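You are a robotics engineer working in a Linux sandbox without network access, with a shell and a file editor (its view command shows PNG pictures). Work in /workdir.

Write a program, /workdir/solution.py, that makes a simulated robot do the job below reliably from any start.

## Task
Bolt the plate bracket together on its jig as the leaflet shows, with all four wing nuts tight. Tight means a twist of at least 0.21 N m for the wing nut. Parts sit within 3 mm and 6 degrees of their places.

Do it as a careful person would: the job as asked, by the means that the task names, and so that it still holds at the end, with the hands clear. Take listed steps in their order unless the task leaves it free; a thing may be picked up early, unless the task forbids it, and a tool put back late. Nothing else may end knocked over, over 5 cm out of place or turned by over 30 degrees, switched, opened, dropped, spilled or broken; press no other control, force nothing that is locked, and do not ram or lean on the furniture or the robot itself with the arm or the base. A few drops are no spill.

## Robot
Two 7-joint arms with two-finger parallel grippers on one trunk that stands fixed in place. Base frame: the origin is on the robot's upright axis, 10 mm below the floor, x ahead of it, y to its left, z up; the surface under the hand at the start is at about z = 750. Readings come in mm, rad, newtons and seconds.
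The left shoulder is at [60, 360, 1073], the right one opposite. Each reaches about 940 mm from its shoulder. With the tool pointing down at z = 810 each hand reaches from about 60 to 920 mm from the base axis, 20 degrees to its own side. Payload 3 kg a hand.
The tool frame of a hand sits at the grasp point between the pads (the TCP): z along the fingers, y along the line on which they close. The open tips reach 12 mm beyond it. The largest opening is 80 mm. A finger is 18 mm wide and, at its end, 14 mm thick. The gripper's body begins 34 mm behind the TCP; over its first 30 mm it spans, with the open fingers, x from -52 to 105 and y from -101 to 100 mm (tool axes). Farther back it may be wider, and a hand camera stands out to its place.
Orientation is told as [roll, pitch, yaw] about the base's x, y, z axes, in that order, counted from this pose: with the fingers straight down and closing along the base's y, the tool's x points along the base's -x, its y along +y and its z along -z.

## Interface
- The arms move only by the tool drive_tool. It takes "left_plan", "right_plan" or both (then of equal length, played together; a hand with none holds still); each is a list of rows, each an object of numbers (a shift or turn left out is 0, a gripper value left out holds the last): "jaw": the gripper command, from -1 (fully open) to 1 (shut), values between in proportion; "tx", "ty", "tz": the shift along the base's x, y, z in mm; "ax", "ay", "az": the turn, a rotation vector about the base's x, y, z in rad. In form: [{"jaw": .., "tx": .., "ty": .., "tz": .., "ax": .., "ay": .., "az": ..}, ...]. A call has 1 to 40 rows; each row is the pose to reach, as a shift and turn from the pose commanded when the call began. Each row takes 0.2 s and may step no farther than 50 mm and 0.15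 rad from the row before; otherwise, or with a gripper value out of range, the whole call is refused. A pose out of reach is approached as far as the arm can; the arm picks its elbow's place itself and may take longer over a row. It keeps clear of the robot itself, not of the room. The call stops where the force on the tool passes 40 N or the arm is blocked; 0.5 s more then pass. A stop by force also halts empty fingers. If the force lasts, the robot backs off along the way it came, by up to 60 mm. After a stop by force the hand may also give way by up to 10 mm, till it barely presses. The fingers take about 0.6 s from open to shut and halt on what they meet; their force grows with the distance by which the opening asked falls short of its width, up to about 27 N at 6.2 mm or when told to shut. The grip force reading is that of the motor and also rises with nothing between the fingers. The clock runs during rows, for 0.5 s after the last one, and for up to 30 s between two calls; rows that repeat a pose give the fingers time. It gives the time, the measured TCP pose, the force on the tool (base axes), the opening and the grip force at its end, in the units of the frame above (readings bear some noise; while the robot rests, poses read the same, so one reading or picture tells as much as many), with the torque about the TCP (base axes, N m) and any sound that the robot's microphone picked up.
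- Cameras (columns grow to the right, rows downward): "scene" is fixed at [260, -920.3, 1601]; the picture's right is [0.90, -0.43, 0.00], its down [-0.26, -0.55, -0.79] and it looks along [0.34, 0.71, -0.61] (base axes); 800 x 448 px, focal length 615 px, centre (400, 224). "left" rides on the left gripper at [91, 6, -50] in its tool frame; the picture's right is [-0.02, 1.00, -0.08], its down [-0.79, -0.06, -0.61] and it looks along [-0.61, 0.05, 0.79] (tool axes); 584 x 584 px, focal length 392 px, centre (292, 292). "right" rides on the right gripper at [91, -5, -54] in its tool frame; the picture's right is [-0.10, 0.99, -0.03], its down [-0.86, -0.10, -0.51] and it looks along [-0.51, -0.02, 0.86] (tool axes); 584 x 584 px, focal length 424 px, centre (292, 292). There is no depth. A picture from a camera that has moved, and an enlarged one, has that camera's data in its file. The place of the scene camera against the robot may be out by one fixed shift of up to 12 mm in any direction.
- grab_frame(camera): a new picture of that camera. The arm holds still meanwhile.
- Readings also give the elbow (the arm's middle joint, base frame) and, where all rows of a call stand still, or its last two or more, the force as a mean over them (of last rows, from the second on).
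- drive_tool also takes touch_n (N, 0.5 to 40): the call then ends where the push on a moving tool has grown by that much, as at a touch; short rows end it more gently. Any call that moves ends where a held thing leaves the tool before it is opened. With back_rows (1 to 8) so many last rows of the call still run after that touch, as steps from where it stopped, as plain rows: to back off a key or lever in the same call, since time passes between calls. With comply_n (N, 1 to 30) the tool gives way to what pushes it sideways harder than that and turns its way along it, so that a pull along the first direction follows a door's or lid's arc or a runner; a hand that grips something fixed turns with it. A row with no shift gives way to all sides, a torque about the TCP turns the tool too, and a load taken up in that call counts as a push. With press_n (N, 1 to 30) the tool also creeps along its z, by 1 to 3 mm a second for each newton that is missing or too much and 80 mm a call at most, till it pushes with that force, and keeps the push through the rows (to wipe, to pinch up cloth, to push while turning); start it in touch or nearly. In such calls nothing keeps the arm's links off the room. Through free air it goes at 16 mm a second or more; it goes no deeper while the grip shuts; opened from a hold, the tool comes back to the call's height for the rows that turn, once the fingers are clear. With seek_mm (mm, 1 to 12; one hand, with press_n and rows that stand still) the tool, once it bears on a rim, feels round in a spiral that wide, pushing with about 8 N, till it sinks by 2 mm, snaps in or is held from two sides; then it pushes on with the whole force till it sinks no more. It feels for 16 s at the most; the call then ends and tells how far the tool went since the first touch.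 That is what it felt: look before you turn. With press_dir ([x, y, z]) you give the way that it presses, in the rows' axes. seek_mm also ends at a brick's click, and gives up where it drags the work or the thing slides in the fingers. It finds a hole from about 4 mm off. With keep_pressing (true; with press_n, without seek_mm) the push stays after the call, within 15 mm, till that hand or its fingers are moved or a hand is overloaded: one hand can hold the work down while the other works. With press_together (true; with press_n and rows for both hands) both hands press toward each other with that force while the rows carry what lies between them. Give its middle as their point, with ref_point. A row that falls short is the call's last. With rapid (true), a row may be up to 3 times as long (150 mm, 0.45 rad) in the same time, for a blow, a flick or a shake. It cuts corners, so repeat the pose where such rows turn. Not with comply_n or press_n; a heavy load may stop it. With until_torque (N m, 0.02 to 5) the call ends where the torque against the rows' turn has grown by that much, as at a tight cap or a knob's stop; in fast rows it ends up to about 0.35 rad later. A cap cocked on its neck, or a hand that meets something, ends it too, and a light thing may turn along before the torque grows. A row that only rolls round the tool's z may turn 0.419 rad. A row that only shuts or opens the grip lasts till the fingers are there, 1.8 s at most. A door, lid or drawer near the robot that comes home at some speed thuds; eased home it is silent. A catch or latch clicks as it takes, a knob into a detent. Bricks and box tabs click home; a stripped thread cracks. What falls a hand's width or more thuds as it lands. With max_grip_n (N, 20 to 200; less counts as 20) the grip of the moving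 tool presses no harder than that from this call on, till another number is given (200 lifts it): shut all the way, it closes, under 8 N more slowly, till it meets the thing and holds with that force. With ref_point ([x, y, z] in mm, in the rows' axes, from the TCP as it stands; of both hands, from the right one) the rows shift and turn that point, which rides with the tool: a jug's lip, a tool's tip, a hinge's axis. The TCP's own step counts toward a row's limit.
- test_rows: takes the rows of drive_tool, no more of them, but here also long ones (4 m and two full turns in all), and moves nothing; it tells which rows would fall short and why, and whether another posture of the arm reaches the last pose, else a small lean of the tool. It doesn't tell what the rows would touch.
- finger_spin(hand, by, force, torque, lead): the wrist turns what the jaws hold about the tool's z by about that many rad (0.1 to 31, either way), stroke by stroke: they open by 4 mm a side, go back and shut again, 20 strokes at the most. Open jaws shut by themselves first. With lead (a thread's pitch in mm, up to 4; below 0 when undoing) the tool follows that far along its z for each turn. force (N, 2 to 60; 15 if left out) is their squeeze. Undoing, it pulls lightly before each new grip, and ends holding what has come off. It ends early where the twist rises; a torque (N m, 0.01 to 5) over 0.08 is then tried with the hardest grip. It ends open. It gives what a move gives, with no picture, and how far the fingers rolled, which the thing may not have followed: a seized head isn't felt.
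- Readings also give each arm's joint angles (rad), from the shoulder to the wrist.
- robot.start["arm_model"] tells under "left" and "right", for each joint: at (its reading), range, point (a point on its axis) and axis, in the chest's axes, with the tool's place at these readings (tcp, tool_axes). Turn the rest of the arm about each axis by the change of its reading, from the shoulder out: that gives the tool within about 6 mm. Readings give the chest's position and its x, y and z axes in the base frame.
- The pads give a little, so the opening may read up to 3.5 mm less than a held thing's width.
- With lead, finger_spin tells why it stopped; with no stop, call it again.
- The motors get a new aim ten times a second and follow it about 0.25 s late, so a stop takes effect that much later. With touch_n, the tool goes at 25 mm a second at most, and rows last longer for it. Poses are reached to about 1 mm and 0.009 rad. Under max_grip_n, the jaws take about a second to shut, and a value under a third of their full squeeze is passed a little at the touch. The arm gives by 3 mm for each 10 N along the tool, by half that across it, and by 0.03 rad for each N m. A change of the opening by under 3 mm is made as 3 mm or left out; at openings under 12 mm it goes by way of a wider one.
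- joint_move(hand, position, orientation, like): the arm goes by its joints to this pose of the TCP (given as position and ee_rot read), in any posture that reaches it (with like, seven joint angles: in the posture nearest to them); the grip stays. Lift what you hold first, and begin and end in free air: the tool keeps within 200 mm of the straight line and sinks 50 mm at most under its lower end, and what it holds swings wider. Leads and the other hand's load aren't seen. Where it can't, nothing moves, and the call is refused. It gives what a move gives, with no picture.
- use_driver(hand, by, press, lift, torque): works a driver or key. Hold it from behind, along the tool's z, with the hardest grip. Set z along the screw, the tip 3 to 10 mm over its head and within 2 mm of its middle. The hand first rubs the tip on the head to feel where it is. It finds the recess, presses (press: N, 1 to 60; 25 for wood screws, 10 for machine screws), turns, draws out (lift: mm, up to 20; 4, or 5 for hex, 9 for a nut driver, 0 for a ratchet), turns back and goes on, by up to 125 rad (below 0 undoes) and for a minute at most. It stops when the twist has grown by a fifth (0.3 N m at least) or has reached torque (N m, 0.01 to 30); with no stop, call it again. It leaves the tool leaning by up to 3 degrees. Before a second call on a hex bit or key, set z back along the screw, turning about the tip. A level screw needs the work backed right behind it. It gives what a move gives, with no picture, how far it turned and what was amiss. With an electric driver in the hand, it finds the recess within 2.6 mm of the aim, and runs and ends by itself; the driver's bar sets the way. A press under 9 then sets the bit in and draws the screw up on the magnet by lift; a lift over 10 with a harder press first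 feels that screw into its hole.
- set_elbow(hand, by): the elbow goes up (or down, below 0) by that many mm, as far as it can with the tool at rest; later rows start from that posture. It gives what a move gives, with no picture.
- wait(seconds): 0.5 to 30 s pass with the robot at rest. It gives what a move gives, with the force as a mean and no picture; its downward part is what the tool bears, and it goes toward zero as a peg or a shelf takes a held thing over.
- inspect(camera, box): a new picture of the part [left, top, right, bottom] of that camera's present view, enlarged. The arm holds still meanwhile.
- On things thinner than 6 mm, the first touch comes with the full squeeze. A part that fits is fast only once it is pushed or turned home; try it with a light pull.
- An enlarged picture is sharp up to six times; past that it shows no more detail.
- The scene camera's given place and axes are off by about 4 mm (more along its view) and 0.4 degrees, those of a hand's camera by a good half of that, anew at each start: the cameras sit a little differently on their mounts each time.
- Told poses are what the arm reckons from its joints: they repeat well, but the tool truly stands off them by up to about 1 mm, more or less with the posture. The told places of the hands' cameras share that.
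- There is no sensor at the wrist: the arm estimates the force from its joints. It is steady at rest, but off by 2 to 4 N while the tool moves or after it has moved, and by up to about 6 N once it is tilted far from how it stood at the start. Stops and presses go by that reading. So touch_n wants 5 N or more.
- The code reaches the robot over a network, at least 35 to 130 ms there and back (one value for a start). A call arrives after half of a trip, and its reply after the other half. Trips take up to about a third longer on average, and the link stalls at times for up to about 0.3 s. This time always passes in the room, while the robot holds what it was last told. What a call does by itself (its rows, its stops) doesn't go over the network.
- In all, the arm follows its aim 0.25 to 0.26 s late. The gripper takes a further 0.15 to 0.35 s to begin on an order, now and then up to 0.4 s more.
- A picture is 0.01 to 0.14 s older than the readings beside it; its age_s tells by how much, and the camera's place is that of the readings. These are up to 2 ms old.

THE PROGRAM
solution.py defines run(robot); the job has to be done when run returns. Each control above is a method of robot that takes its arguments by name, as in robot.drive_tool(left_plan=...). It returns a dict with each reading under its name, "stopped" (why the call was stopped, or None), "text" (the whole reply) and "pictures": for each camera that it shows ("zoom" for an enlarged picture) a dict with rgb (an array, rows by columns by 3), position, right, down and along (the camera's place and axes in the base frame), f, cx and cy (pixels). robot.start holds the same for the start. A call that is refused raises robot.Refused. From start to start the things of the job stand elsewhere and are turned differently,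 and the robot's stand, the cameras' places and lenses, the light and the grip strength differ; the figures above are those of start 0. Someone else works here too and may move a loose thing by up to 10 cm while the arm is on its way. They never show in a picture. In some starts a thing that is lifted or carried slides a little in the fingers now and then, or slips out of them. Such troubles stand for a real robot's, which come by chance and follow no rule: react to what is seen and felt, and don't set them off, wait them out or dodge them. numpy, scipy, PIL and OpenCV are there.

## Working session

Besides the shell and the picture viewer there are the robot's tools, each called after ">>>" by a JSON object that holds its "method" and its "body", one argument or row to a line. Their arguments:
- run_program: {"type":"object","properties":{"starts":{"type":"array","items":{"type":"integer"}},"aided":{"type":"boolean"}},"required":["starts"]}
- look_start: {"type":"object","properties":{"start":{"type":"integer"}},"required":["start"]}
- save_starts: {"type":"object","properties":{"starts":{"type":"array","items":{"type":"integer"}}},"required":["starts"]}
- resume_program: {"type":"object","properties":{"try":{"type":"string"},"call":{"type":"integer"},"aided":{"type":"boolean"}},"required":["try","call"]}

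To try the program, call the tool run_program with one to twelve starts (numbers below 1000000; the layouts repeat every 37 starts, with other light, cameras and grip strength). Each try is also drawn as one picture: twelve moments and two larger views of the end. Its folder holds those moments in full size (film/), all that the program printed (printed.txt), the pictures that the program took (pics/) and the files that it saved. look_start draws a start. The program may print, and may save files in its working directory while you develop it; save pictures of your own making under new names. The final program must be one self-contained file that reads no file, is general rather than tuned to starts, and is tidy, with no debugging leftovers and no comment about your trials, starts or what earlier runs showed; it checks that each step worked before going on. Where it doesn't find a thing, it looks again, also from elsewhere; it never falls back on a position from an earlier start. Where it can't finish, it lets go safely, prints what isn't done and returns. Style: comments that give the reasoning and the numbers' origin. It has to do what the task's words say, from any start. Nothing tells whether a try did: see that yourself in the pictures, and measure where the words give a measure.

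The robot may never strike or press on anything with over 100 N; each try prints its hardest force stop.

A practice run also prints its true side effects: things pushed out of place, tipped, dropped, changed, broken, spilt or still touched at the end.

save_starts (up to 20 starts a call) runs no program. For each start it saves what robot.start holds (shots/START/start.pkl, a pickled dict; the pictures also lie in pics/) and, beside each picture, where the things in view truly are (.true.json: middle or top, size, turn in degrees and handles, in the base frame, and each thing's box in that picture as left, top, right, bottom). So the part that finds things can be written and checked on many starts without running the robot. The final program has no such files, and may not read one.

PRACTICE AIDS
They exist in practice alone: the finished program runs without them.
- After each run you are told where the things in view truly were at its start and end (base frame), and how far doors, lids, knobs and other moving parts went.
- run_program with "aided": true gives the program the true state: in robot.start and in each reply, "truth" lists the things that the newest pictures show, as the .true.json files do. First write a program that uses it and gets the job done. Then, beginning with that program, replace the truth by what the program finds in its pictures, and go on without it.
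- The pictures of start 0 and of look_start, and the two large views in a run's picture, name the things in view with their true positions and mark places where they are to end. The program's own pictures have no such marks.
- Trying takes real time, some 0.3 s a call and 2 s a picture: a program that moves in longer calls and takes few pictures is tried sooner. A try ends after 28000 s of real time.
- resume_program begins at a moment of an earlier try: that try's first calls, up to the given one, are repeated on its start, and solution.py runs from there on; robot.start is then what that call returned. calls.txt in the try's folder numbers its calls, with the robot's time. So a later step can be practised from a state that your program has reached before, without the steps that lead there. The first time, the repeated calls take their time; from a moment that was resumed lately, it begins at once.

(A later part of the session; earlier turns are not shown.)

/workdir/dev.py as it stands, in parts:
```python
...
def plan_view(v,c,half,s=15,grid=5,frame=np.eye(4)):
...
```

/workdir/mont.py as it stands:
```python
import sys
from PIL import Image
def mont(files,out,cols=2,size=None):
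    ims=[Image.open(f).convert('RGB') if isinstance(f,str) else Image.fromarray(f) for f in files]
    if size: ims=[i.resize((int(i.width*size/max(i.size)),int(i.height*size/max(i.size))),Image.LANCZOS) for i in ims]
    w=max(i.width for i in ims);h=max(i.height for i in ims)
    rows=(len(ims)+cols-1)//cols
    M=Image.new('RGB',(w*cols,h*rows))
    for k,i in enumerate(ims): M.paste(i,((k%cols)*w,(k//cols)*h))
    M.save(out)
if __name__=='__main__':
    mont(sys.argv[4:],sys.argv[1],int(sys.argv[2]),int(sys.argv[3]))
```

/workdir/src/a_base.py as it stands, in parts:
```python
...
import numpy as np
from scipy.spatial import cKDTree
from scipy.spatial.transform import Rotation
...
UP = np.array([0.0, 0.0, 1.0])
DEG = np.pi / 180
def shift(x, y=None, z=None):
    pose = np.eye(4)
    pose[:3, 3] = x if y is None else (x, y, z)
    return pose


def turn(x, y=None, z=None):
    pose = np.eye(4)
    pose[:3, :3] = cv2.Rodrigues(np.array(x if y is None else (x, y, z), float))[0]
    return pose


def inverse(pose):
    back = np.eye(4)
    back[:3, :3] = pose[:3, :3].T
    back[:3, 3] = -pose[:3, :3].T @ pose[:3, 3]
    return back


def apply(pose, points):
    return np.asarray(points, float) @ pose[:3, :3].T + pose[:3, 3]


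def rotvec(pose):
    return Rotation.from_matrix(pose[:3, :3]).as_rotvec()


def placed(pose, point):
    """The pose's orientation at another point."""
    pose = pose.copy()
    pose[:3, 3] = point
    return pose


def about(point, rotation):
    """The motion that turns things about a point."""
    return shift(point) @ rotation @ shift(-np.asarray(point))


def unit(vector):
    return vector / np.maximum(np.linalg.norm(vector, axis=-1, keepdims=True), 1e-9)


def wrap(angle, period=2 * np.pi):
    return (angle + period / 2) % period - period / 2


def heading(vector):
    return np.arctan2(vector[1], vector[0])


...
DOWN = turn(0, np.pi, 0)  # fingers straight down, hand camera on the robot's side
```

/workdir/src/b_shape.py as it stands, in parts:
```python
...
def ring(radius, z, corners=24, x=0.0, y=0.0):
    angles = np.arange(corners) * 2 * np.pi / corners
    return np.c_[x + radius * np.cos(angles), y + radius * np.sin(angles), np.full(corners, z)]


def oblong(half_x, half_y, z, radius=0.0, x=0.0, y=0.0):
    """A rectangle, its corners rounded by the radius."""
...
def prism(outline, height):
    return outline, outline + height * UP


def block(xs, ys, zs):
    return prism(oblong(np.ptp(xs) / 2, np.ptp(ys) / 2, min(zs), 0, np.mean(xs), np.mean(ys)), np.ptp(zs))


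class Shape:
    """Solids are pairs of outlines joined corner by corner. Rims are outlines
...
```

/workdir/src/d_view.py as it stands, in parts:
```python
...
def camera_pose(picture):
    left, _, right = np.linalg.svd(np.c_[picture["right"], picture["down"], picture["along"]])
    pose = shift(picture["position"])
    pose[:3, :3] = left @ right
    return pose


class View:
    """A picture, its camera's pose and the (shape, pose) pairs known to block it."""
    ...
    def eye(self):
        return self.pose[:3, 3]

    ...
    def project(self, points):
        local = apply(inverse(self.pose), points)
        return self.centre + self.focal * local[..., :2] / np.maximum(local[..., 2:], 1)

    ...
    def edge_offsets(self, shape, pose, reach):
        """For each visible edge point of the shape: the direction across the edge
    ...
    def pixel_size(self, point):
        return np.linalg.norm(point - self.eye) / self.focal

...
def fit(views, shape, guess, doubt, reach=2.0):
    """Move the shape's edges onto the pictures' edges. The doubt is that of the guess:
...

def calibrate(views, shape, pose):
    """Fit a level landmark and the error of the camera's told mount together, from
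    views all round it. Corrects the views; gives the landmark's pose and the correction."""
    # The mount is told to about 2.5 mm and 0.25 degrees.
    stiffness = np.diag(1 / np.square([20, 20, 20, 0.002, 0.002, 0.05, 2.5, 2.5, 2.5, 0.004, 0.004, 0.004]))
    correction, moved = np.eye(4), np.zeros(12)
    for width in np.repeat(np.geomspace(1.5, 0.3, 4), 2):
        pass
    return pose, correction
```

View /workdir/tmp/a.png

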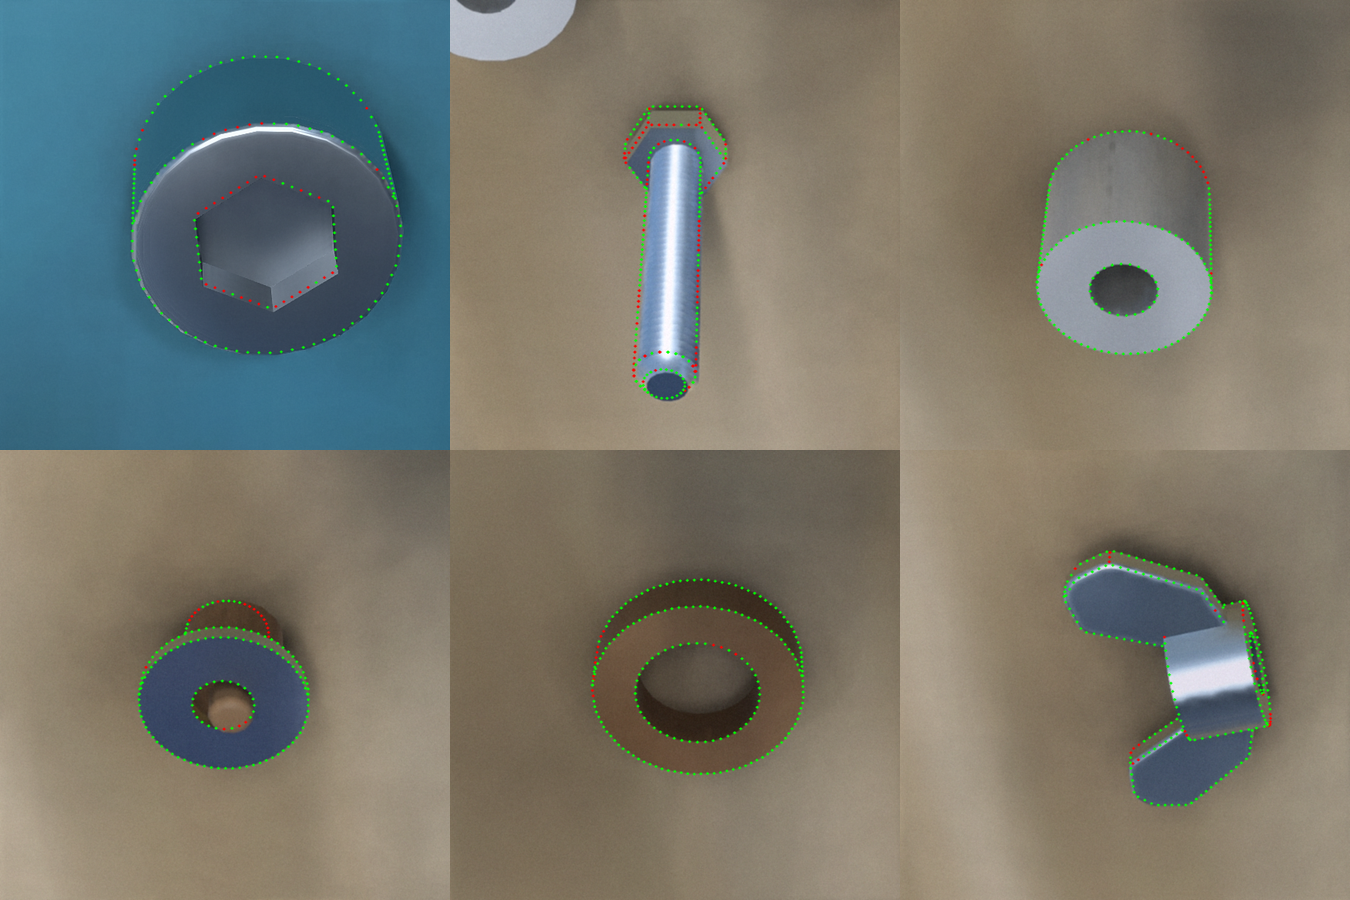

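View /workdir/tmp/b.png

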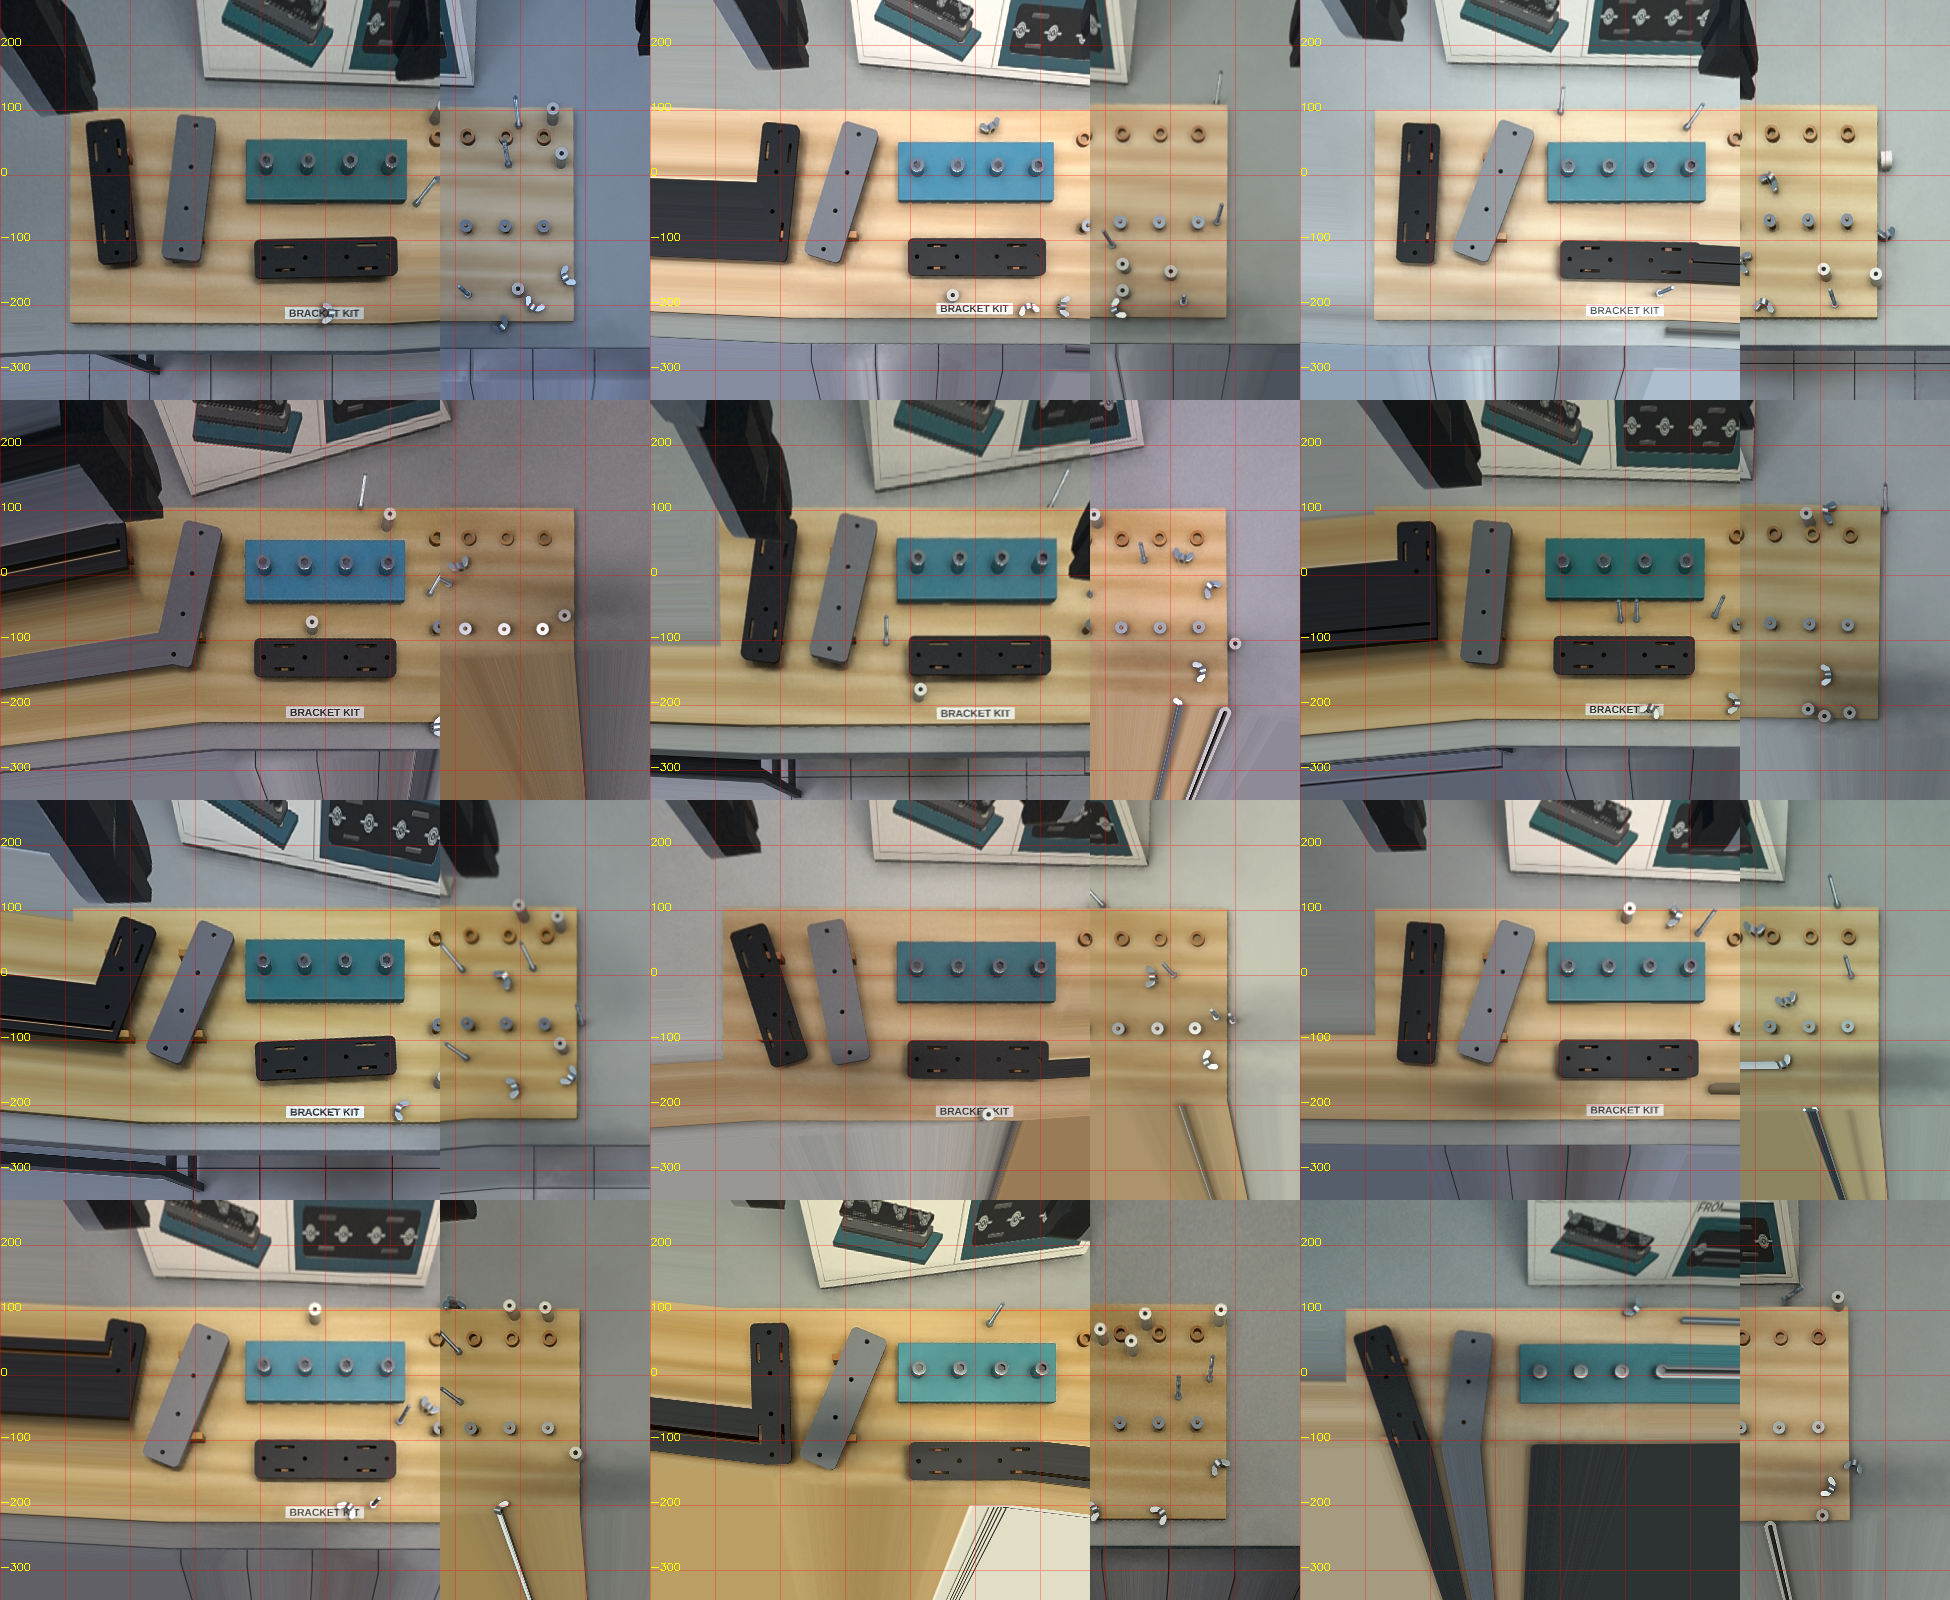

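```bash
cd /workdir; python3 - <<'EOF'
from dev import *
a,b=pickle.load(open('runs/003_start0/log.pkl','rb'))
F=turn(np.pi/2,0,0)
ims=[plan_view(View(b[0]),[599.8,99.6,949.8+60],125,2.4,20,F),plan_view(View(b[1]),[599.8,99.6-29,949.8],20,15,5,F),plan_view(View(b[3]),[599.8,100-9,949.8],50,6,10,F)]
J=pickle.load(open('tmp/J.pkl','rb'))
d=pickle.load(open('shots/7/start.pkl','rb'))
ims.append(plan_view(View(d['pictures']['left']),apply(J[7],[-40,260,14]),120,2.5,20,placed(J[7],0)))
d=pickle.load(open('shots/6/start.pkl','rb'))
ims.append(plan_view(View(d['pictures']['left']),apply(J[6],[-140,0,17]),120,2.5,20,placed(J[6],0)))
# leaflet from scene camera, start 0
d=pickle.load(open('shots/0/start.pkl','rb'))
c=json.load(open('runs/001_start0/pics/001_zoom.json'));c['rgb']=cv2.imread('runs/001_start0/pics/001_zoom.png')[...,::-1].copy();v=View(c)
v2=View(d['pictures']['scene'])
from scipy.optimize import least_squares
def fr(x): return shift(x[0],x[1],752)@turn(0,0,x[2])@turn(0,x[3],0)
def res(x):
    P=apply(fr(x),[[0,x[4]/2,0],[0,x[4]/2,x[5]],[0,-x[4]/2,x[5]],[0,-x[4]/2,0]])
    return np.r_[(v.project(P[:3])-[[208,240],[349,16],[577,210]]).ravel(),2*(v2.project(P[3])-[547,274])]
r=least_squares(res,[930,0,0,.5,420,300]);print(r.x,r.fun,apply(inverse(J[0]),[r.x[0],r.x[1],752]))
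ims.append(plan_view(v2,apply(fr(r.x),[0,0,150]),240,1.25,50,placed(fr(r.x),0)@turn(0,0,-np.pi/2)@turn(np.pi/2,0,0)))
mont(ims,'tmp/a.png',3)
EOF
```

```text
[959.174   4.731  -0.135   0.513 428.272 299.426] [ 1.462 -1.071 -1.349  1.593  1.051 -1.236 -1.242  0.905] [164.2    -0.695  -6.4  ]
```

View /workdir/tmp/a.png

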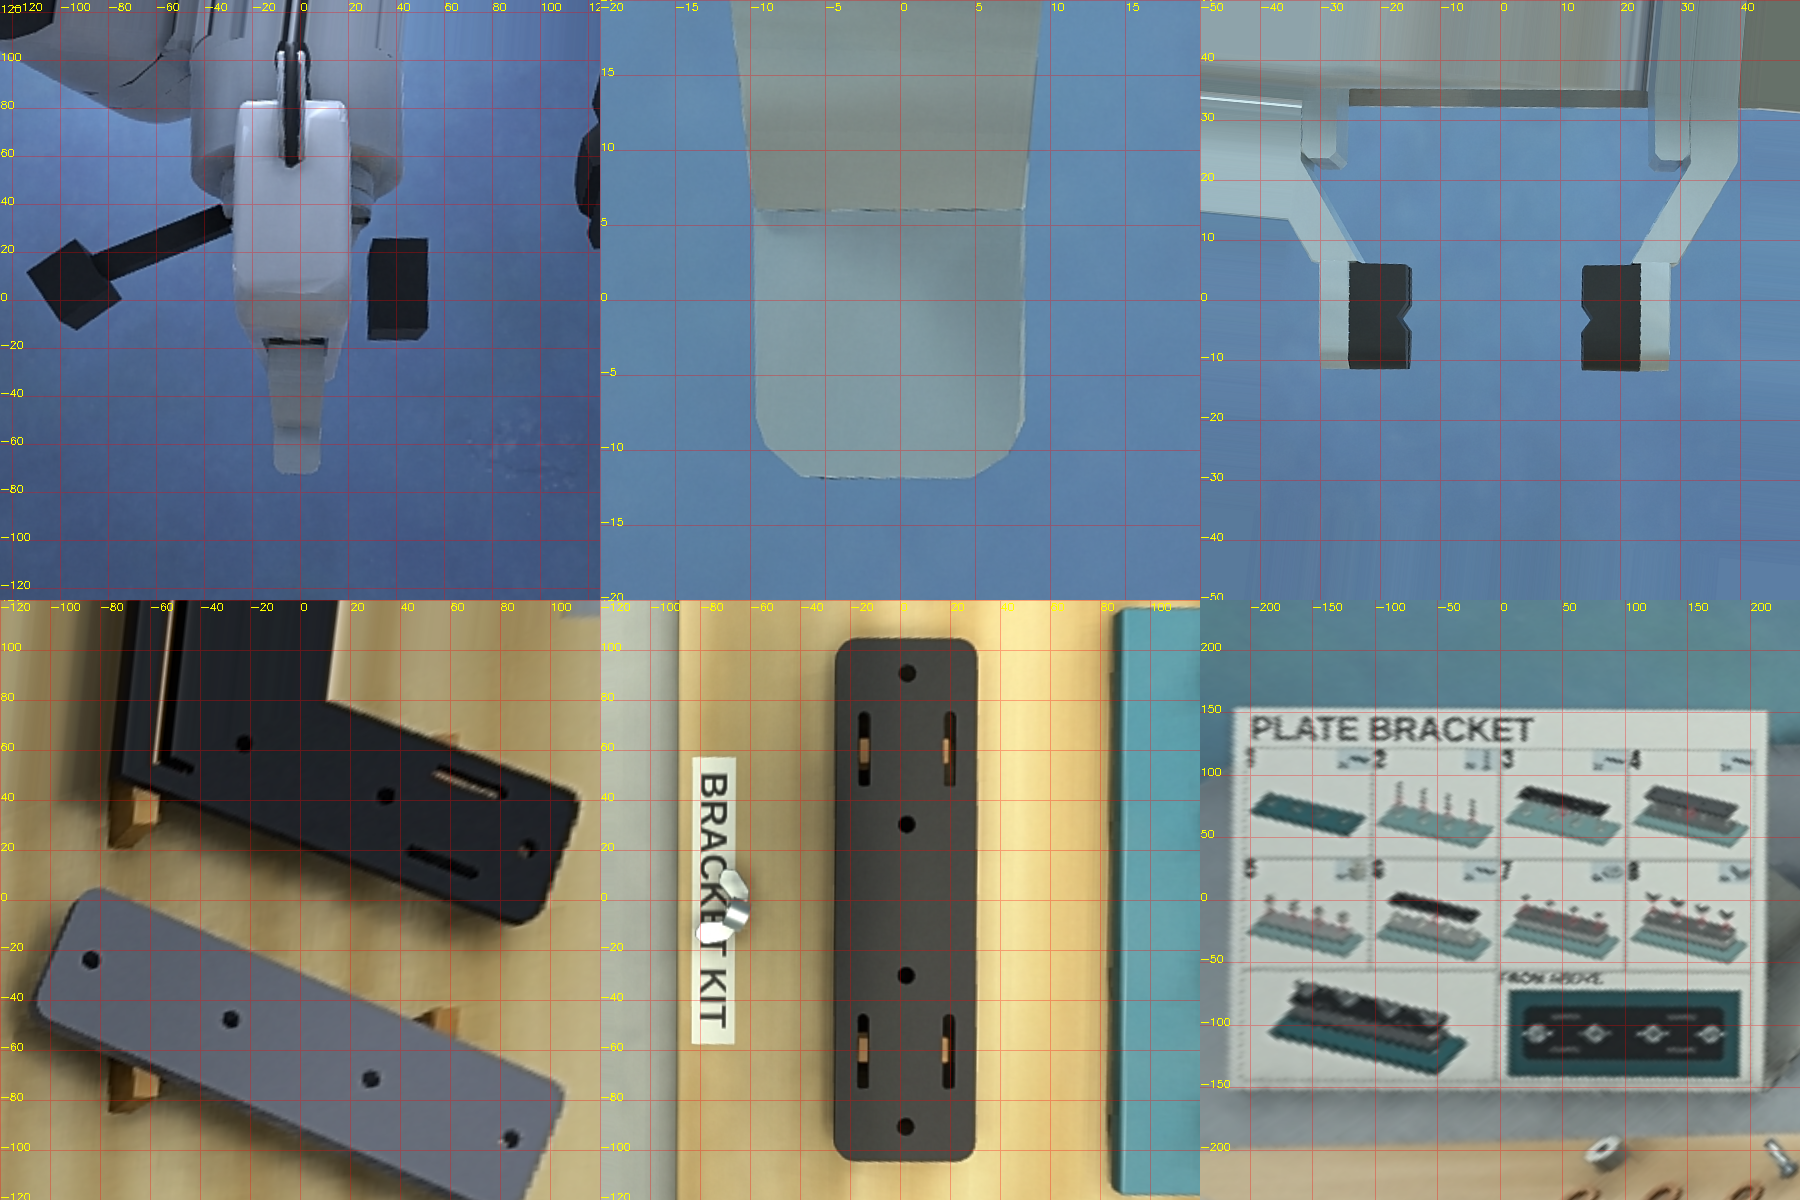

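```bash
cd /workdir; cat > src/c_kit.py <<'EOF'
# ---------------------------------------------------------------------------
# The kit, measured in close-up pictures. A part's frame has its origin in the
# middle of its foot and z up as it is assembled. The board's frame lies on the
# board's top under the middle of the jig, y along the row of sockets.
# ---------------------------------------------------------------------------

HEX = 1 / np.sqrt(3)  # a hexagon's corner radius for each mm across its flats
STATIONS = (-90.0, -30.0, 30.0, 90.0)  # sockets along the jig, holes along the plates
TABLE = -9.0
JIG_TOP = 8.0
SOCKET_TOP = 19.6
SOCKET_FLOOR = 16.0
REST_TOP = 14.0
PEG_TOP = 9.7
BOLT_LENGTH = 38.8
BOARD_X, BOARD_Y = (-227.0, 100.0), (-385.0, 385.0)
PEGS = [(-86.0, -170.0 - 58 * k) for k in range(4)]
WOOD_RINGS = [(54.0, -170.0 - 58 * k) for k in range(4)]
WING = np.array([(4, 1.1), (10.9, 3.3), (16.1, 11.1), (15.3, 14.8), (13.4, 16.5), (9.1, 15.9), (4, 6.1)])


def tube(radius, bore, height, x=0.0, y=0.0):
    """The solid and the two rims of a bored cylinder."""
    return ([prism(ring(radius, 0, 24, x, y), height)],
            [(ring(bore, 0, 24, x, y), -UP), (ring(bore, height, 24, x, y), UP)])


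def sheet(thickness, slotted):
    holes = [ring(3.6, thickness, 24, 0, y) for y in STATIONS]
    slots = [oblong(2.5, 15, thickness, 0, x, y) for x in (-17, 17) for y in (-60, 60)] if slotted else []
    return Shape([prism(oblong(28, 104, 0, 9), thickness)], [(rim, UP) for rim in holes + slots], 2.0)


def wing_nut():
    hub, rims = tube(6.5, 3.25, 8.0)
    wings = [tuple(np.c_[side * WING[:, 0], np.full(len(WING), y), WING[:, 1]] for y in (-1.27, 1.27))
             for side in (1, -1)]
    return Shape(hub + wings, rims)


def bolt_end(length):
    """The chamfered end of a bolt's shank, as far as it stands out."""
    chamfer = BOLT_LENGTH - 1.0
    return [(ring(3, BOLT_LENGTH - length), ring(3, chamfer)), (ring(3, chamfer), ring(2, BOLT_LENGTH))]


BOLT_SHAPE = Shape([prism(ring(10 * HEX, 0, 6), 3.9)] + bolt_end(BOLT_LENGTH - 3.9))
SOCKET = Shape([prism(ring(10.4, JIG_TOP), SOCKET_TOP - JIG_TOP)], [(ring(10.6 * HEX, SOCKET_TOP, 6), UP)], 0.6)
WOOD_RING = Shape(*tube(11, 6.5, 5))


EOF
cat > src/e_arm.py <<'EOF'
# ---------------------------------------------------------------------------
# An arm and its hand.
# ---------------------------------------------------------------------------

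FINGERTIP = 12.0  # beyond the TCP
AIM_STEP = np.array([0.8] * 3 + [0.0087] * 3)  # the smallest shifts and turns that the arm makes
FINGER = Shape([block((-9.5, 9.5), (-0.3, 14.5), (-6.5, 12.5)),
                (oblong(11, 6, -36, 0, 0, 21), oblong(10, 4, -6, 0, 0, 11.5))], spacing=50)


class Arm:
    def __init__(self, robot, side):
        self.robot, self.side = robot, side
        self.read(robot.start)
        self.aim = self.pose  # the commanded pose, which the rows count from
        model = robot.start["arm_model"][side]
        self.shoulder = np.add(model["point"][0], robot.start["chest position"])
        self.roll_range = np.sort(np.array(model["range"][6]) * (1 if side == "left" else -1))
        picture = robot.start["pictures"].get(side) or robot.grab_frame(camera=side)["pictures"][side]
        self.mount = inverse(self.pose) @ camera_pose(picture)
        self.focal, self.picture_size = picture["f"], len(picture["rgb"])
        self.correction = np.eye(4)

    def read(self, reply):
        self.pose = shift(reply[self.side + "_position"])
        self.pose[:3, :3] = Rotation.from_euler("xyz", reply[self.side + "_ee_rot"]).as_matrix() @ DOWN[:3, :3]
        self.force = np.array(reply[self.side + "_wrist_force"])
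        self.torque = np.array(reply[self.side + "_torque"])
        self.width = reply[self.side + "_width"]
        self.reply = reply
        return reply["stopped"]

    def drive(self, poses, opening=None, stride=40.0, swing=0.14, rest=0, **options):
        """Go through the poses in rows of at most stride (mm) and swing (rad), then
        stand still for so many rows. Gives why the arm was stopped, or None."""
        path = [self.aim]
        for pose in poses:
            start = path[-1]
            way, angle = pose[:3, 3] - start[:3, 3], rotvec(pose @ inverse(start))
            count = int(max(1, np.ceil(np.linalg.norm(way) / stride), np.ceil(np.linalg.norm(angle) / swing)))
            path += [placed(turn(angle * share) @ start, start[:3, 3] + way * share)
                     for share in np.arange(1, count + 1) / count]
        path = path[1:] + path[-1:] * rest
        for first in range(0, len(path), 40):
            part = path[first:first + 40]
            rows = [dict(zip(("tx", "ty", "tz", "ax", "ay", "az"),
                             np.r_[pose[:3, 3] - self.aim[:3, 3], rotvec(pose @ inverse(self.aim))].tolist()))
                    for pose in part]
            if opening is not None:
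                rows[0]["jaw"] = float(1 - opening / 40)
            stopped = self.read(self.robot.drive_tool(**{self.side + "_plan": rows}, **options))
            self.aim = self.pose if stopped else part[-1]
            if stopped:
                return stopped
        return None

    def error(self, pose):
        return np.r_[pose[:3, 3] - self.pose[:3, 3], rotvec(pose @ inverse(self.pose))]

    def settle_at(self, pose):
        """Come as near to a pose in free air as the arm's steps allow."""
        stopped = self.drive([pose], stride=12, rest=2)
        for _ in range(3):
            steps = np.trunc(self.error(pose) / AIM_STEP + 0.35 * np.sign(self.error(pose))) * AIM_STEP
            if stopped or not steps.any():
                break
            stopped = self.drive([placed(turn(steps[3:]) @ pose, pose[:3, 3] + steps[:3])], rest=2)
            self.aim = self.pose if stopped else pose
        return stopped

    def set_opening(self, opening):
        self.drive([self.aim], opening, rest=2)

    def fingers(self):
        return [(FINGER, self.pose @ turn(0, 0, angle) @ shift(0, self.width / 2, 0)) for angle in (0, np.pi)]

    def look(self, points, margin):
        """An enlarged picture of the points with a margin (mm) round them."""
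        local = apply(inverse(self.pose @ self.mount @ self.correction), np.atleast_2d(points))
        pixels = self.picture_size / 2 + self.focal * local[:, :2] / local[:, 2:]
        side = np.ptp(pixels, axis=0).max() + 2 * margin * self.focal / local[:, 2].min()
        side = int(np.clip(side, self.picture_size / 6, self.picture_size))  # sharp up to six times
        corner = np.clip((pixels.min(0) + pixels.max(0) - side) / 2, 0, self.picture_size - side).astype(int)
        reply = self.robot.inspect(camera=self.side, box=np.r_[corner, corner + side].tolist())
        return View(reply["pictures"]["zoom"], self.correction, self.fingers())


EOF
python3 - <<'EOF'
s=open('src/d_view.py').read()
i=s.index('def calibrate')
s=s[:i]+'''def calibrate(views, shape, sightings):
    """Find the error of a camera's told mount from one landmark's pose as each view has
    it: all lines of sight must meet in one point. Gives the correction and that point."""
    rays = [unit(apply(inverse(view.pose) @ pose, shape.corners.max(0) * UP)) for view, pose in zip(views, sightings)]
    point = np.mean([apply(pose, shape.corners.max(0) * UP) for pose in sightings], 0)

    def misfit(x):
        correction = shift(x[:3]) @ turn(x[3:6])
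        misses = [np.cross(ray, apply(inverse(view.pose @ correction), x[6:])) for view, ray in zip(views, rays)]
        # Readings are steady to 0.1 mm; the mount is told to a few mm and 0.25 degrees.
        return np.r_[np.ravel(misses) / 0.15, x[:3] / 4, x[3:6] / 0.004]

    result = least_squares(misfit, np.r_[np.zeros(6), point], loss="soft_l1", f_scale=2)
    return shift(result.x[:3]) @ turn(result.x[3:6]), result.x[6:], result.fun[:-6] * 0.15


'''
open('src/d_view.py','w').write(s)
s=open('src/a_base.py').read().replace("from scipy.spatial import cKDTree","from scipy.optimize import least_squares\nfrom scipy.spatial import cKDTree")
open('src/a_base.py','w').write(s)
EOF
cat > x0.py <<'EOF'
import pickle,time
np.set_printoptions(suppress=True,linewidth=200,precision=2)
N=[0]
def dbg(v,items,name=''):
    im=v.rgb.copy()
    for sh,pose in items:
        P,s,o=v.edge_offsets(sh,pose,0.3)
        for p,k in zip(v.project(P),o):
            cv2.circle(im,(int((p[0]-.5)*16),int((p[1]-.5)*16)),20,(0,255,0) if abs(k)<max(.22,.9*v.pixel_size(pose[:3,3])) else (255,0,0),-1,cv2.LINE_AA,4)
    N[0]+=1;cv2.putText(im,f'{N[0]} {name}',(5,25),0,.8,(255,255,0),2);cv2.imwrite(f'd{N[0]:03d}.png',im[...,::-1])
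def st(a,t=''):
    r=a.reply
    extra=[l for l in r['text'].split('\n') if not l.startswith(('left','right','chest','time_s'))]
    print(t,r['time_s'],a.pose[:3,3],'yaw %.1f'%(heading(-a.pose[:3,0])/DEG),'F',a.force,'T',a.torque,'w',a.width,r[a.side+'_grasp_force'],r['stopped'],extra)
def gfit(v,sh,guess,doubt,rng=4,yaws=(0,)):
    best=None
    g=np.arange(-rng,rng+.1,2.5) if rng else [0]
    for dx in g:
      for dy in g:
        for y in yaws:
          p,s=fit(v,sh,shift(dx,dy,0)@about(apply(guess,sh.middle),turn(0,0,y))@guess,doubt)
          if best is None or s>best[1]: best=p,s
    return best
LEV=[5,5,5,.001,.001,.3]
def cal(L,S,shape=None):
    shape=shape or SOCKET
    V=[];Q=[]
    for yaw,lean in ((0,0),(1.7,0),(-1.7,0),(0,0.5),(0,-0.35)):
        T=shift(S[:3,3]+[0,0,20])@turn(0,0,yaw)@turn(0,lean,0)@shift(20,0,70)@DOWN
        if yaw<0: L.drive([shift(T[:3,3])@DOWN])
        L.drive([T],rest=4)
        v=L.look(apply(S,shape.middle),20);p,s=gfit([v],shape,S,[5,5,5,.001,.001,.03],5);print(p[:3,3],s)
        V.append(v);Q.append(p)
    K,P,res=calibrate(V,shape,Q);print('cal',K[:3,3],rotvec(K)*1000,P,res)
    L.correction=K
    for v in V: v.pose=v.pose@K
    p,s=fit(V,shape,placed(Q[0],P-shape.corners.max(0)*UP),LEV);print('joint',p[:3,3],rotvec(p)/DEG,s)
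    for v in V: q,s=fit([v],shape,p,LEV,1);print('  single',q[:3,3]-p[:3,3],s)
    return p
EOF
cat > e3.py <<'EOF'
def run(robot):
    L=Arm(robot,'left')
    S=cal(L,shift(644.5,157.6,756)@turn(0,0,-.7*DEG));zb=S[2,3]
    for (x,y,yaw),sy,mode in (((598,47,32),0,'seek'),((699,46,18),60,'touch'),((432,56,-131),-60,'seek')):
        yaw=wrap((yaw+30)*DEG,np.pi/3)
        B=shift(x,y,zb)@turn(0,0,yaw)
        G=shift(0,0,37)@DOWN
        L.drive([shift(0,0,50)@B@G],22,rest=4)
        v=L.look(apply(B,BOLT_SHAPE.corners),6);B,s=gfit([v],BOLT_SHAPE,B,[5,5,.3,.001,.001,.3],2.5);dbg(v,[(BOLT_SHAPE,B)],'bolt');print('bolt',B[:3,3],rotvec(B)/DEG,s)
        L.settle_at(B@G);st(L,'at')
        L.set_opening(0);st(L,'shut')
        H=inverse(L.pose)@B
        L.drive([shift(0,0,50)@L.aim],stride=15)
        T=S@shift(0,sy,0)
        L.drive([shift(8,0,SOCKET_TOP+35)@T@inverse(H),shift(8,0,SOCKET_TOP+12)@T@inverse(H)],rest=4)
        v=L.look([apply(T,[0,0,SOCKET_TOP]),(L.pose@H)[:3,3]+[0,0,8]],14)
        Bh,s=fit([v],BOLT_SHAPE,L.pose@H,[1,1,.3,.02,.02,.1]);T2,s2=fit([v],SOCKET,T,[2,2,.2,.001,.001,.01]);dbg(v,[(BOLT_SHAPE,Bh),(SOCKET,T2)],'hand')
        print('inhand',Bh[:3,3]-(L.pose@H)[:3,3],rotvec(Bh@inverse(L.pose@H))/DEG,s,'sock',T2[:3,3]-T[:3,3],s2)
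        H=inverse(L.pose)@Bh
        goal=shift(0,0,SOCKET_TOP+2)@T2@inverse(H)
        L.settle_at(goal);st(L,'above');print('err',(L.pose@H)[:3,3]-T2[:3,3])
        if mode=='touch':
            L.drive([shift(0,0,-7)@L.aim],stride=1,touch_n=5);st(L,'touch');print('err',(L.pose@H)[:3,3]-T2[:3,3])
        L.drive([L.aim],rest=2,press_n=6,seek_mm=2);st(L,'seek');print('err',(L.pose@H)[:3,3]-T2[:3,3])
        L.aim=L.pose
        L.set_opening(20);st(L,'open')
        L.drive([shift(10,0,40)@L.aim if 0 else shift(0,0,40)@L.aim],stride=12,rest=3);st(L,'up');print(L.error(L.aim))
        Bs=T2@shift(0,0,SOCKET_FLOOR)
        v=L.look(apply(Bs,BOLT_SHAPE.corners),6);B,s=fit([v],BOLT_SHAPE,Bs,[.3,.3,2,.02,.02,.1]);dbg(v,[(BOLT_SHAPE,B)],'seated');print('seated',B[:3,3]-Bs[:3,3],rotvec(B)/DEG,s)
        L.drive([shift(0,0,20)@L.aim])
    pickle.dump((L.correction,S),open('state.pkl','wb'))
EOF
cat src/[a-y]_*.py x0.py e3.py > solution.py
```

```text
(no output)
```

>>> {"method": "run_program", "body": {
  "starts": [19]
}}

```text
start 19: the program ran to its end; ended at 134 s after 59 calls; force stops 0; side effects: none; picture: runs/006_start19/film.png
truly, at the start (base frame, mm): slim bracket plate middle [507.0, 191.0, 772.0], turned 90.0 degrees; grey felt liner middle [603.0, 386.0, 773.0], turned 174.0 degrees; slim bracket plate middle [605.0, 498.0, 772.0], turned -165.0 degrees; long bolt middle [432.0, 56.0, 776.0], turned -131.0 degrees; white spacer middle [683.0, -124.0, 764.0], turned 27.0 degrees; wide washer middle [558.0, 18.0, 767.0], turned -105.0 degrees; long bolt middle [592.0, -128.0, 776.0], turned -161.0 degrees; white spacer middle [654.0, -155.0, 764.0], turned -158.0 degrees; wide washer middle [558.0, -40.0, 767.0], turned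 101.0 degrees; long bolt middle [598.0, 47.0, 776.0], turned 32.0 degrees; white spacer middle [615.0, -38.0, 764.0], turned -145.0 degrees; wide washer middle [556.0, -98.0, 767.0], turned 92.0 degrees; long bolt middle [699.0, 46.0, 776.0], turned 18.0 degrees; white spacer middle [603.0, -162.0, 764.0], turned 101.0 degrees; wide washer middle [556.0, -156.0, 767.0], turned 87.0 degrees; wing nut middle [477.0, 336.0, 763.0], turned -130.0 degrees
truly, at the end (base frame, mm): slim bracket plate middle [507.0, 191.0, 772.0], turned 90.0 degrees; grey felt liner middle [603.0, 386.0, 773.0], turned 174.0 degrees; slim bracket plate middle [605.0, 498.0, 772.0], turned -165.0 degrees; long bolt middle [644.0, 97.0, 794.0], turned -145.0 degrees; white spacer middle [683.0, -124.0, 764.0], turned 27.0 degrees; wide washer middle [558.0, 18.0, 767.0], turned -105.0 degrees; long bolt middle [592.0, -128.0, 776.0], turned -161.0 degrees; white spacer middle [654.0, -155.0, 764.0], turned -158.0 degrees; wide washer middle [558.0, -40.0, 767.0], turned 101.0 degrees; long bolt middle [644.0, 157.0, 794.0], turned 36.0 degrees; white spacer middle [615.0, -37.0, 764.0], turned -145.0 degrees; wide washer middle [557.0, -98.0, 767.0], turned 92.0 degrees; long bolt middle [645.0, 217.0, 794.0], turned 33.0 degrees; white spacer middle [603.0, -162.0, 764.0], turned 101.0 degrees; wide washer middle [556.0, -156.0, 767.0], turned 87.0 degrees; wing nut middle [478.0, 338.0, 763.0], turned -130.0 degrees
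 0.1 None []
[ 0.4  -0.9   3.1  -0.    0.    0.01]
seated [ 0.15  0.02 -0.11] [ 0.06 -0.39  4.16] 0.8232758620689655
bolt [697.55  46.47 757.74] [  0.02  -0.01 -12.15] 0.8636363636363636
at 64.0 [697.9  46.7 794.9] yaw -12.2 F [1.  0.3 1.5] T [ 0.04  0.17 -0.17] w 20.5 0.1 None []
shut 65.6 [697.9  46.7 794.9] yaw -12.2 F [1.5 0.8 2.2] T [ 0.    0.16 -0.16] w 4.3 39.7 None []
inhand [-0.5   0.34 -0.18] [ 0.09 -0.    0.47] 0.8166666666666667 sock [-0.07  0.08 -0.24] 0.9523809523809523
above 73.4 [645.1 217.4 817.1] yaw -1.4 F [0.8 0.6 0.3] T [-0.17  0.14 -0.07] w 4.3 38.6 None []
err [-0.27 -0.12 21.95]
touch 75.1 [644.9 217.5 815.6] yaw -1.4 F [ 1.5  0.2 -0.7] T [-0.11  0.24 -0.02] w 4.3 38.7 stopped in row 6 (left hand): the force on the tool changed by as much as was asked; the commanded pose now lies on the row's line, as far along as the tool got ["stopped in row 6 (left hand): the force on the tool changed by as much as was asked; the commanded pose now lies on the row's line, as far along as the tool got"]
err [-0.47 -0.02 20.45]
seek 92.1 [644.3 217.  812.9] yaw -1.7 F [1.4 1.9 3.9] T [ 0.11 -0.03  0.  ] w 4.3 39.1 None ['the left tool went since the first touch: [-0.6, -0.3, -2.6]']
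err [-1.22 -0.44 17.75]
open 93.9 [644.2 217.1 812.9] yaw -1.7 F [ 0.6  0.2 -0.2] T [ 0.07 -0.02  0.  ] w 20.5 0.1 None []
up 95.9 [643.  216.  850.4] yaw -1.7 F [ 0.5 -0.2 -0.8] T [ 0.14  0.09 -0.18] w 20.5 0.0 None []
[1.3 1.  2.5 0.  0.  0. ]
seated [ 0.23 -0.19  0.14] [ 0.15 -0.37  1.61] 0.8275862068965517
bolt [431.24  55.95 757.8 ] [ 0.01 -0.01 18.77] 0.8181818181818182
at 102.9 [431.4  55.7 794.5] yaw 18.8 F [1.4 0.8 1.4] T [-0.16  0.17 -0.08] w 20.5 0.1 None []
shut 104.5 [431.4  55.7 794.5] yaw 18.3 F [1.3 1.4 0.9] T [-0.18  0.22 -0.13] w 4.3 38.8 None []
inhand [-0.18 -0.34 -0.06] [-0.24 -0.15  0.41] 0.8113207547169812 sock [-0.05 -0.02 -0.2 ] 0.8864468864468864
above 112.4 [643.6  97.  816.3] yaw -1.9 F [ 1.5  0.8 -0.4] T [ 0.07  0.13 -0.1 ] w 4.3 39.5 None []
err [-0.02 -0.46 21.66]
seek 129.6 [642.9  97.4 811.5] yaw -2.9 F [-3.5  1.4  7.2] T [-0.13  0.29 -0.02] w 4.3 39.1 None ['the left tool went since the first touch: [-0.4, 0.3, -3.6]']
err [-1.09 -0.04 16.87]
open 131.4 [642.8  97.5 811.5] yaw -2.9 F [ 1.2  1.5 -0.4] T [-0.13  0.17 -0.01] w 20.5 0.0 None []
up 133.4 [643.3  98.1 847.9] yaw -1.9 F [ 1.   2.4 -2.2] T [-0.21  0.14 -0.12] w 20.5 0.2 None []
[-0.4  -0.7   3.6   0.    0.   -0.02]
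seated [0.24 0.05 0.04] [ 0.12 -0.48  3.89] 0.7913043478260869
```

```bash
cd /workdir; head -30 runs/006_start19/printed.txt | cut -c1-220; python3 mont.py tmp/a.png 6 300 runs/006_start19/d00[1-6].png
```

```text
[643.95 156.86 756.57] 0.9340659340659341
[644.87 157.38 757.29] 0.9104477611940298
[642.99 157.27 756.13] 0.8168498168498168
[643.38 157.1  753.93] 0.9944444444444445
[644.49 156.84 756.95] 0.8717948717948718
cal [0.83 0.58 0.15] [-0.02  0.16  0.04] [643.93 157.64 777.66] [-0.12 -0.03  0.   -0.13  0.06  0.01  0.08  0.1   0.01  0.06 -0.13 -0.01  0.11 -0.   -0.  ]
joint [643.97 157.61 758.07] [-0.01 -0.   -0.68] 0.8803542725930786
  single [ 0.44  0.07 -0.94] 0.9157509157509157
  single [-0.02  0.19 -0.57] 0.9067164179104478
  single [ 0.   -0.16 -0.16] 0.8534798534798534
  single [-0.16  0.26 -1.88] 0.8944444444444445
  single [ 0.92  0.1  -0.71] 0.8717948717948718
bolt [596.62  46.98 757.75] [ 0.01 -0.01  1.96] 0.8636363636363636
at 27.3 [596.1  47.1 794.3] yaw 2.0 F [ 0.9  2.  -1.5] T [-0.11  0.07  0.07] w 21.6 0.0 None []
shut 28.9 [596.1  47.1 794.3] yaw 2.0 F [ 0.9  1.9 -1.4] T [-0.13  0.08  0.08] w 4.3 38.9 None []
inhand [-0.37  0.13 -0.11] [-0.17 -0.16  0.41] 0.8103448275862069 sock [ 0.04 -0.1  -0.22] 0.9120879120879121
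above 34.1 [644.2 157.6 816. ] yaw -1.1 F [0.2 0.8 0.4] T [0.03 0.11 0.04] w 4.3 38.7 None []
err [ 0.27  0.08 21.5 ]
seek 51.3 [642.6 157.5 811.5] yaw -1.4 F [-2.1  0.7  5.9] T [-0.07  0.02 -0.09] w 4.3 39.9 None ['the left tool went since the first touch: [-1.6, 0.0, -4.1]']
err [-1.7  0.1 17. ]
open 53.3 [642.6 157.5 811.5] yaw -1.3 F [-0.3  1.6 -1.2] T [-0.04 -0.02 -0.09] w 20.5 0.0 None []
up 55.3 [642.2 158.4 848.4] yaw -1.7 F [ 0.7  0.3 -1.3] T [ 0.01  0.16 -0.3 ] w 20.5 0.1 None []
[ 0.4  -0.9   3.1  -0.    0.    0.01]
seated [ 0.15  0.02 -0.11] [ 0.06 -0.39  4.16] 0.8232758620689655
bolt [697.55  46.47 757.74] [  0.02  -0.01 -12.15] 0.8636363636363636
at 64.0 [697.9  46.7 794.9] yaw -12.2 F [1.  0.3 1.5] T [ 0.04  0.17 -0.17] w 20.5 0.1 None []
shut 65.6 [697.9  46.7 794.9] yaw -12.2 F [1.5 0.8 2.2] T [ 0.    0.16 -0.16] w 4.3 39.7 None []
inhand [-0.5   0.34 -0.18] [ 0.09 -0.    0.47] 0.8166666666666667 sock [-0.07  0.08 -0.24] 0.9523809523809523
above 73.4 [645.1 217.4 817.1] yaw -1.4 F [0.8 0.6 0.3] T [-0.17  0.14 -0.07] w 4.3 38.6 None []
err [-0.27 -0.12 21.95]
```

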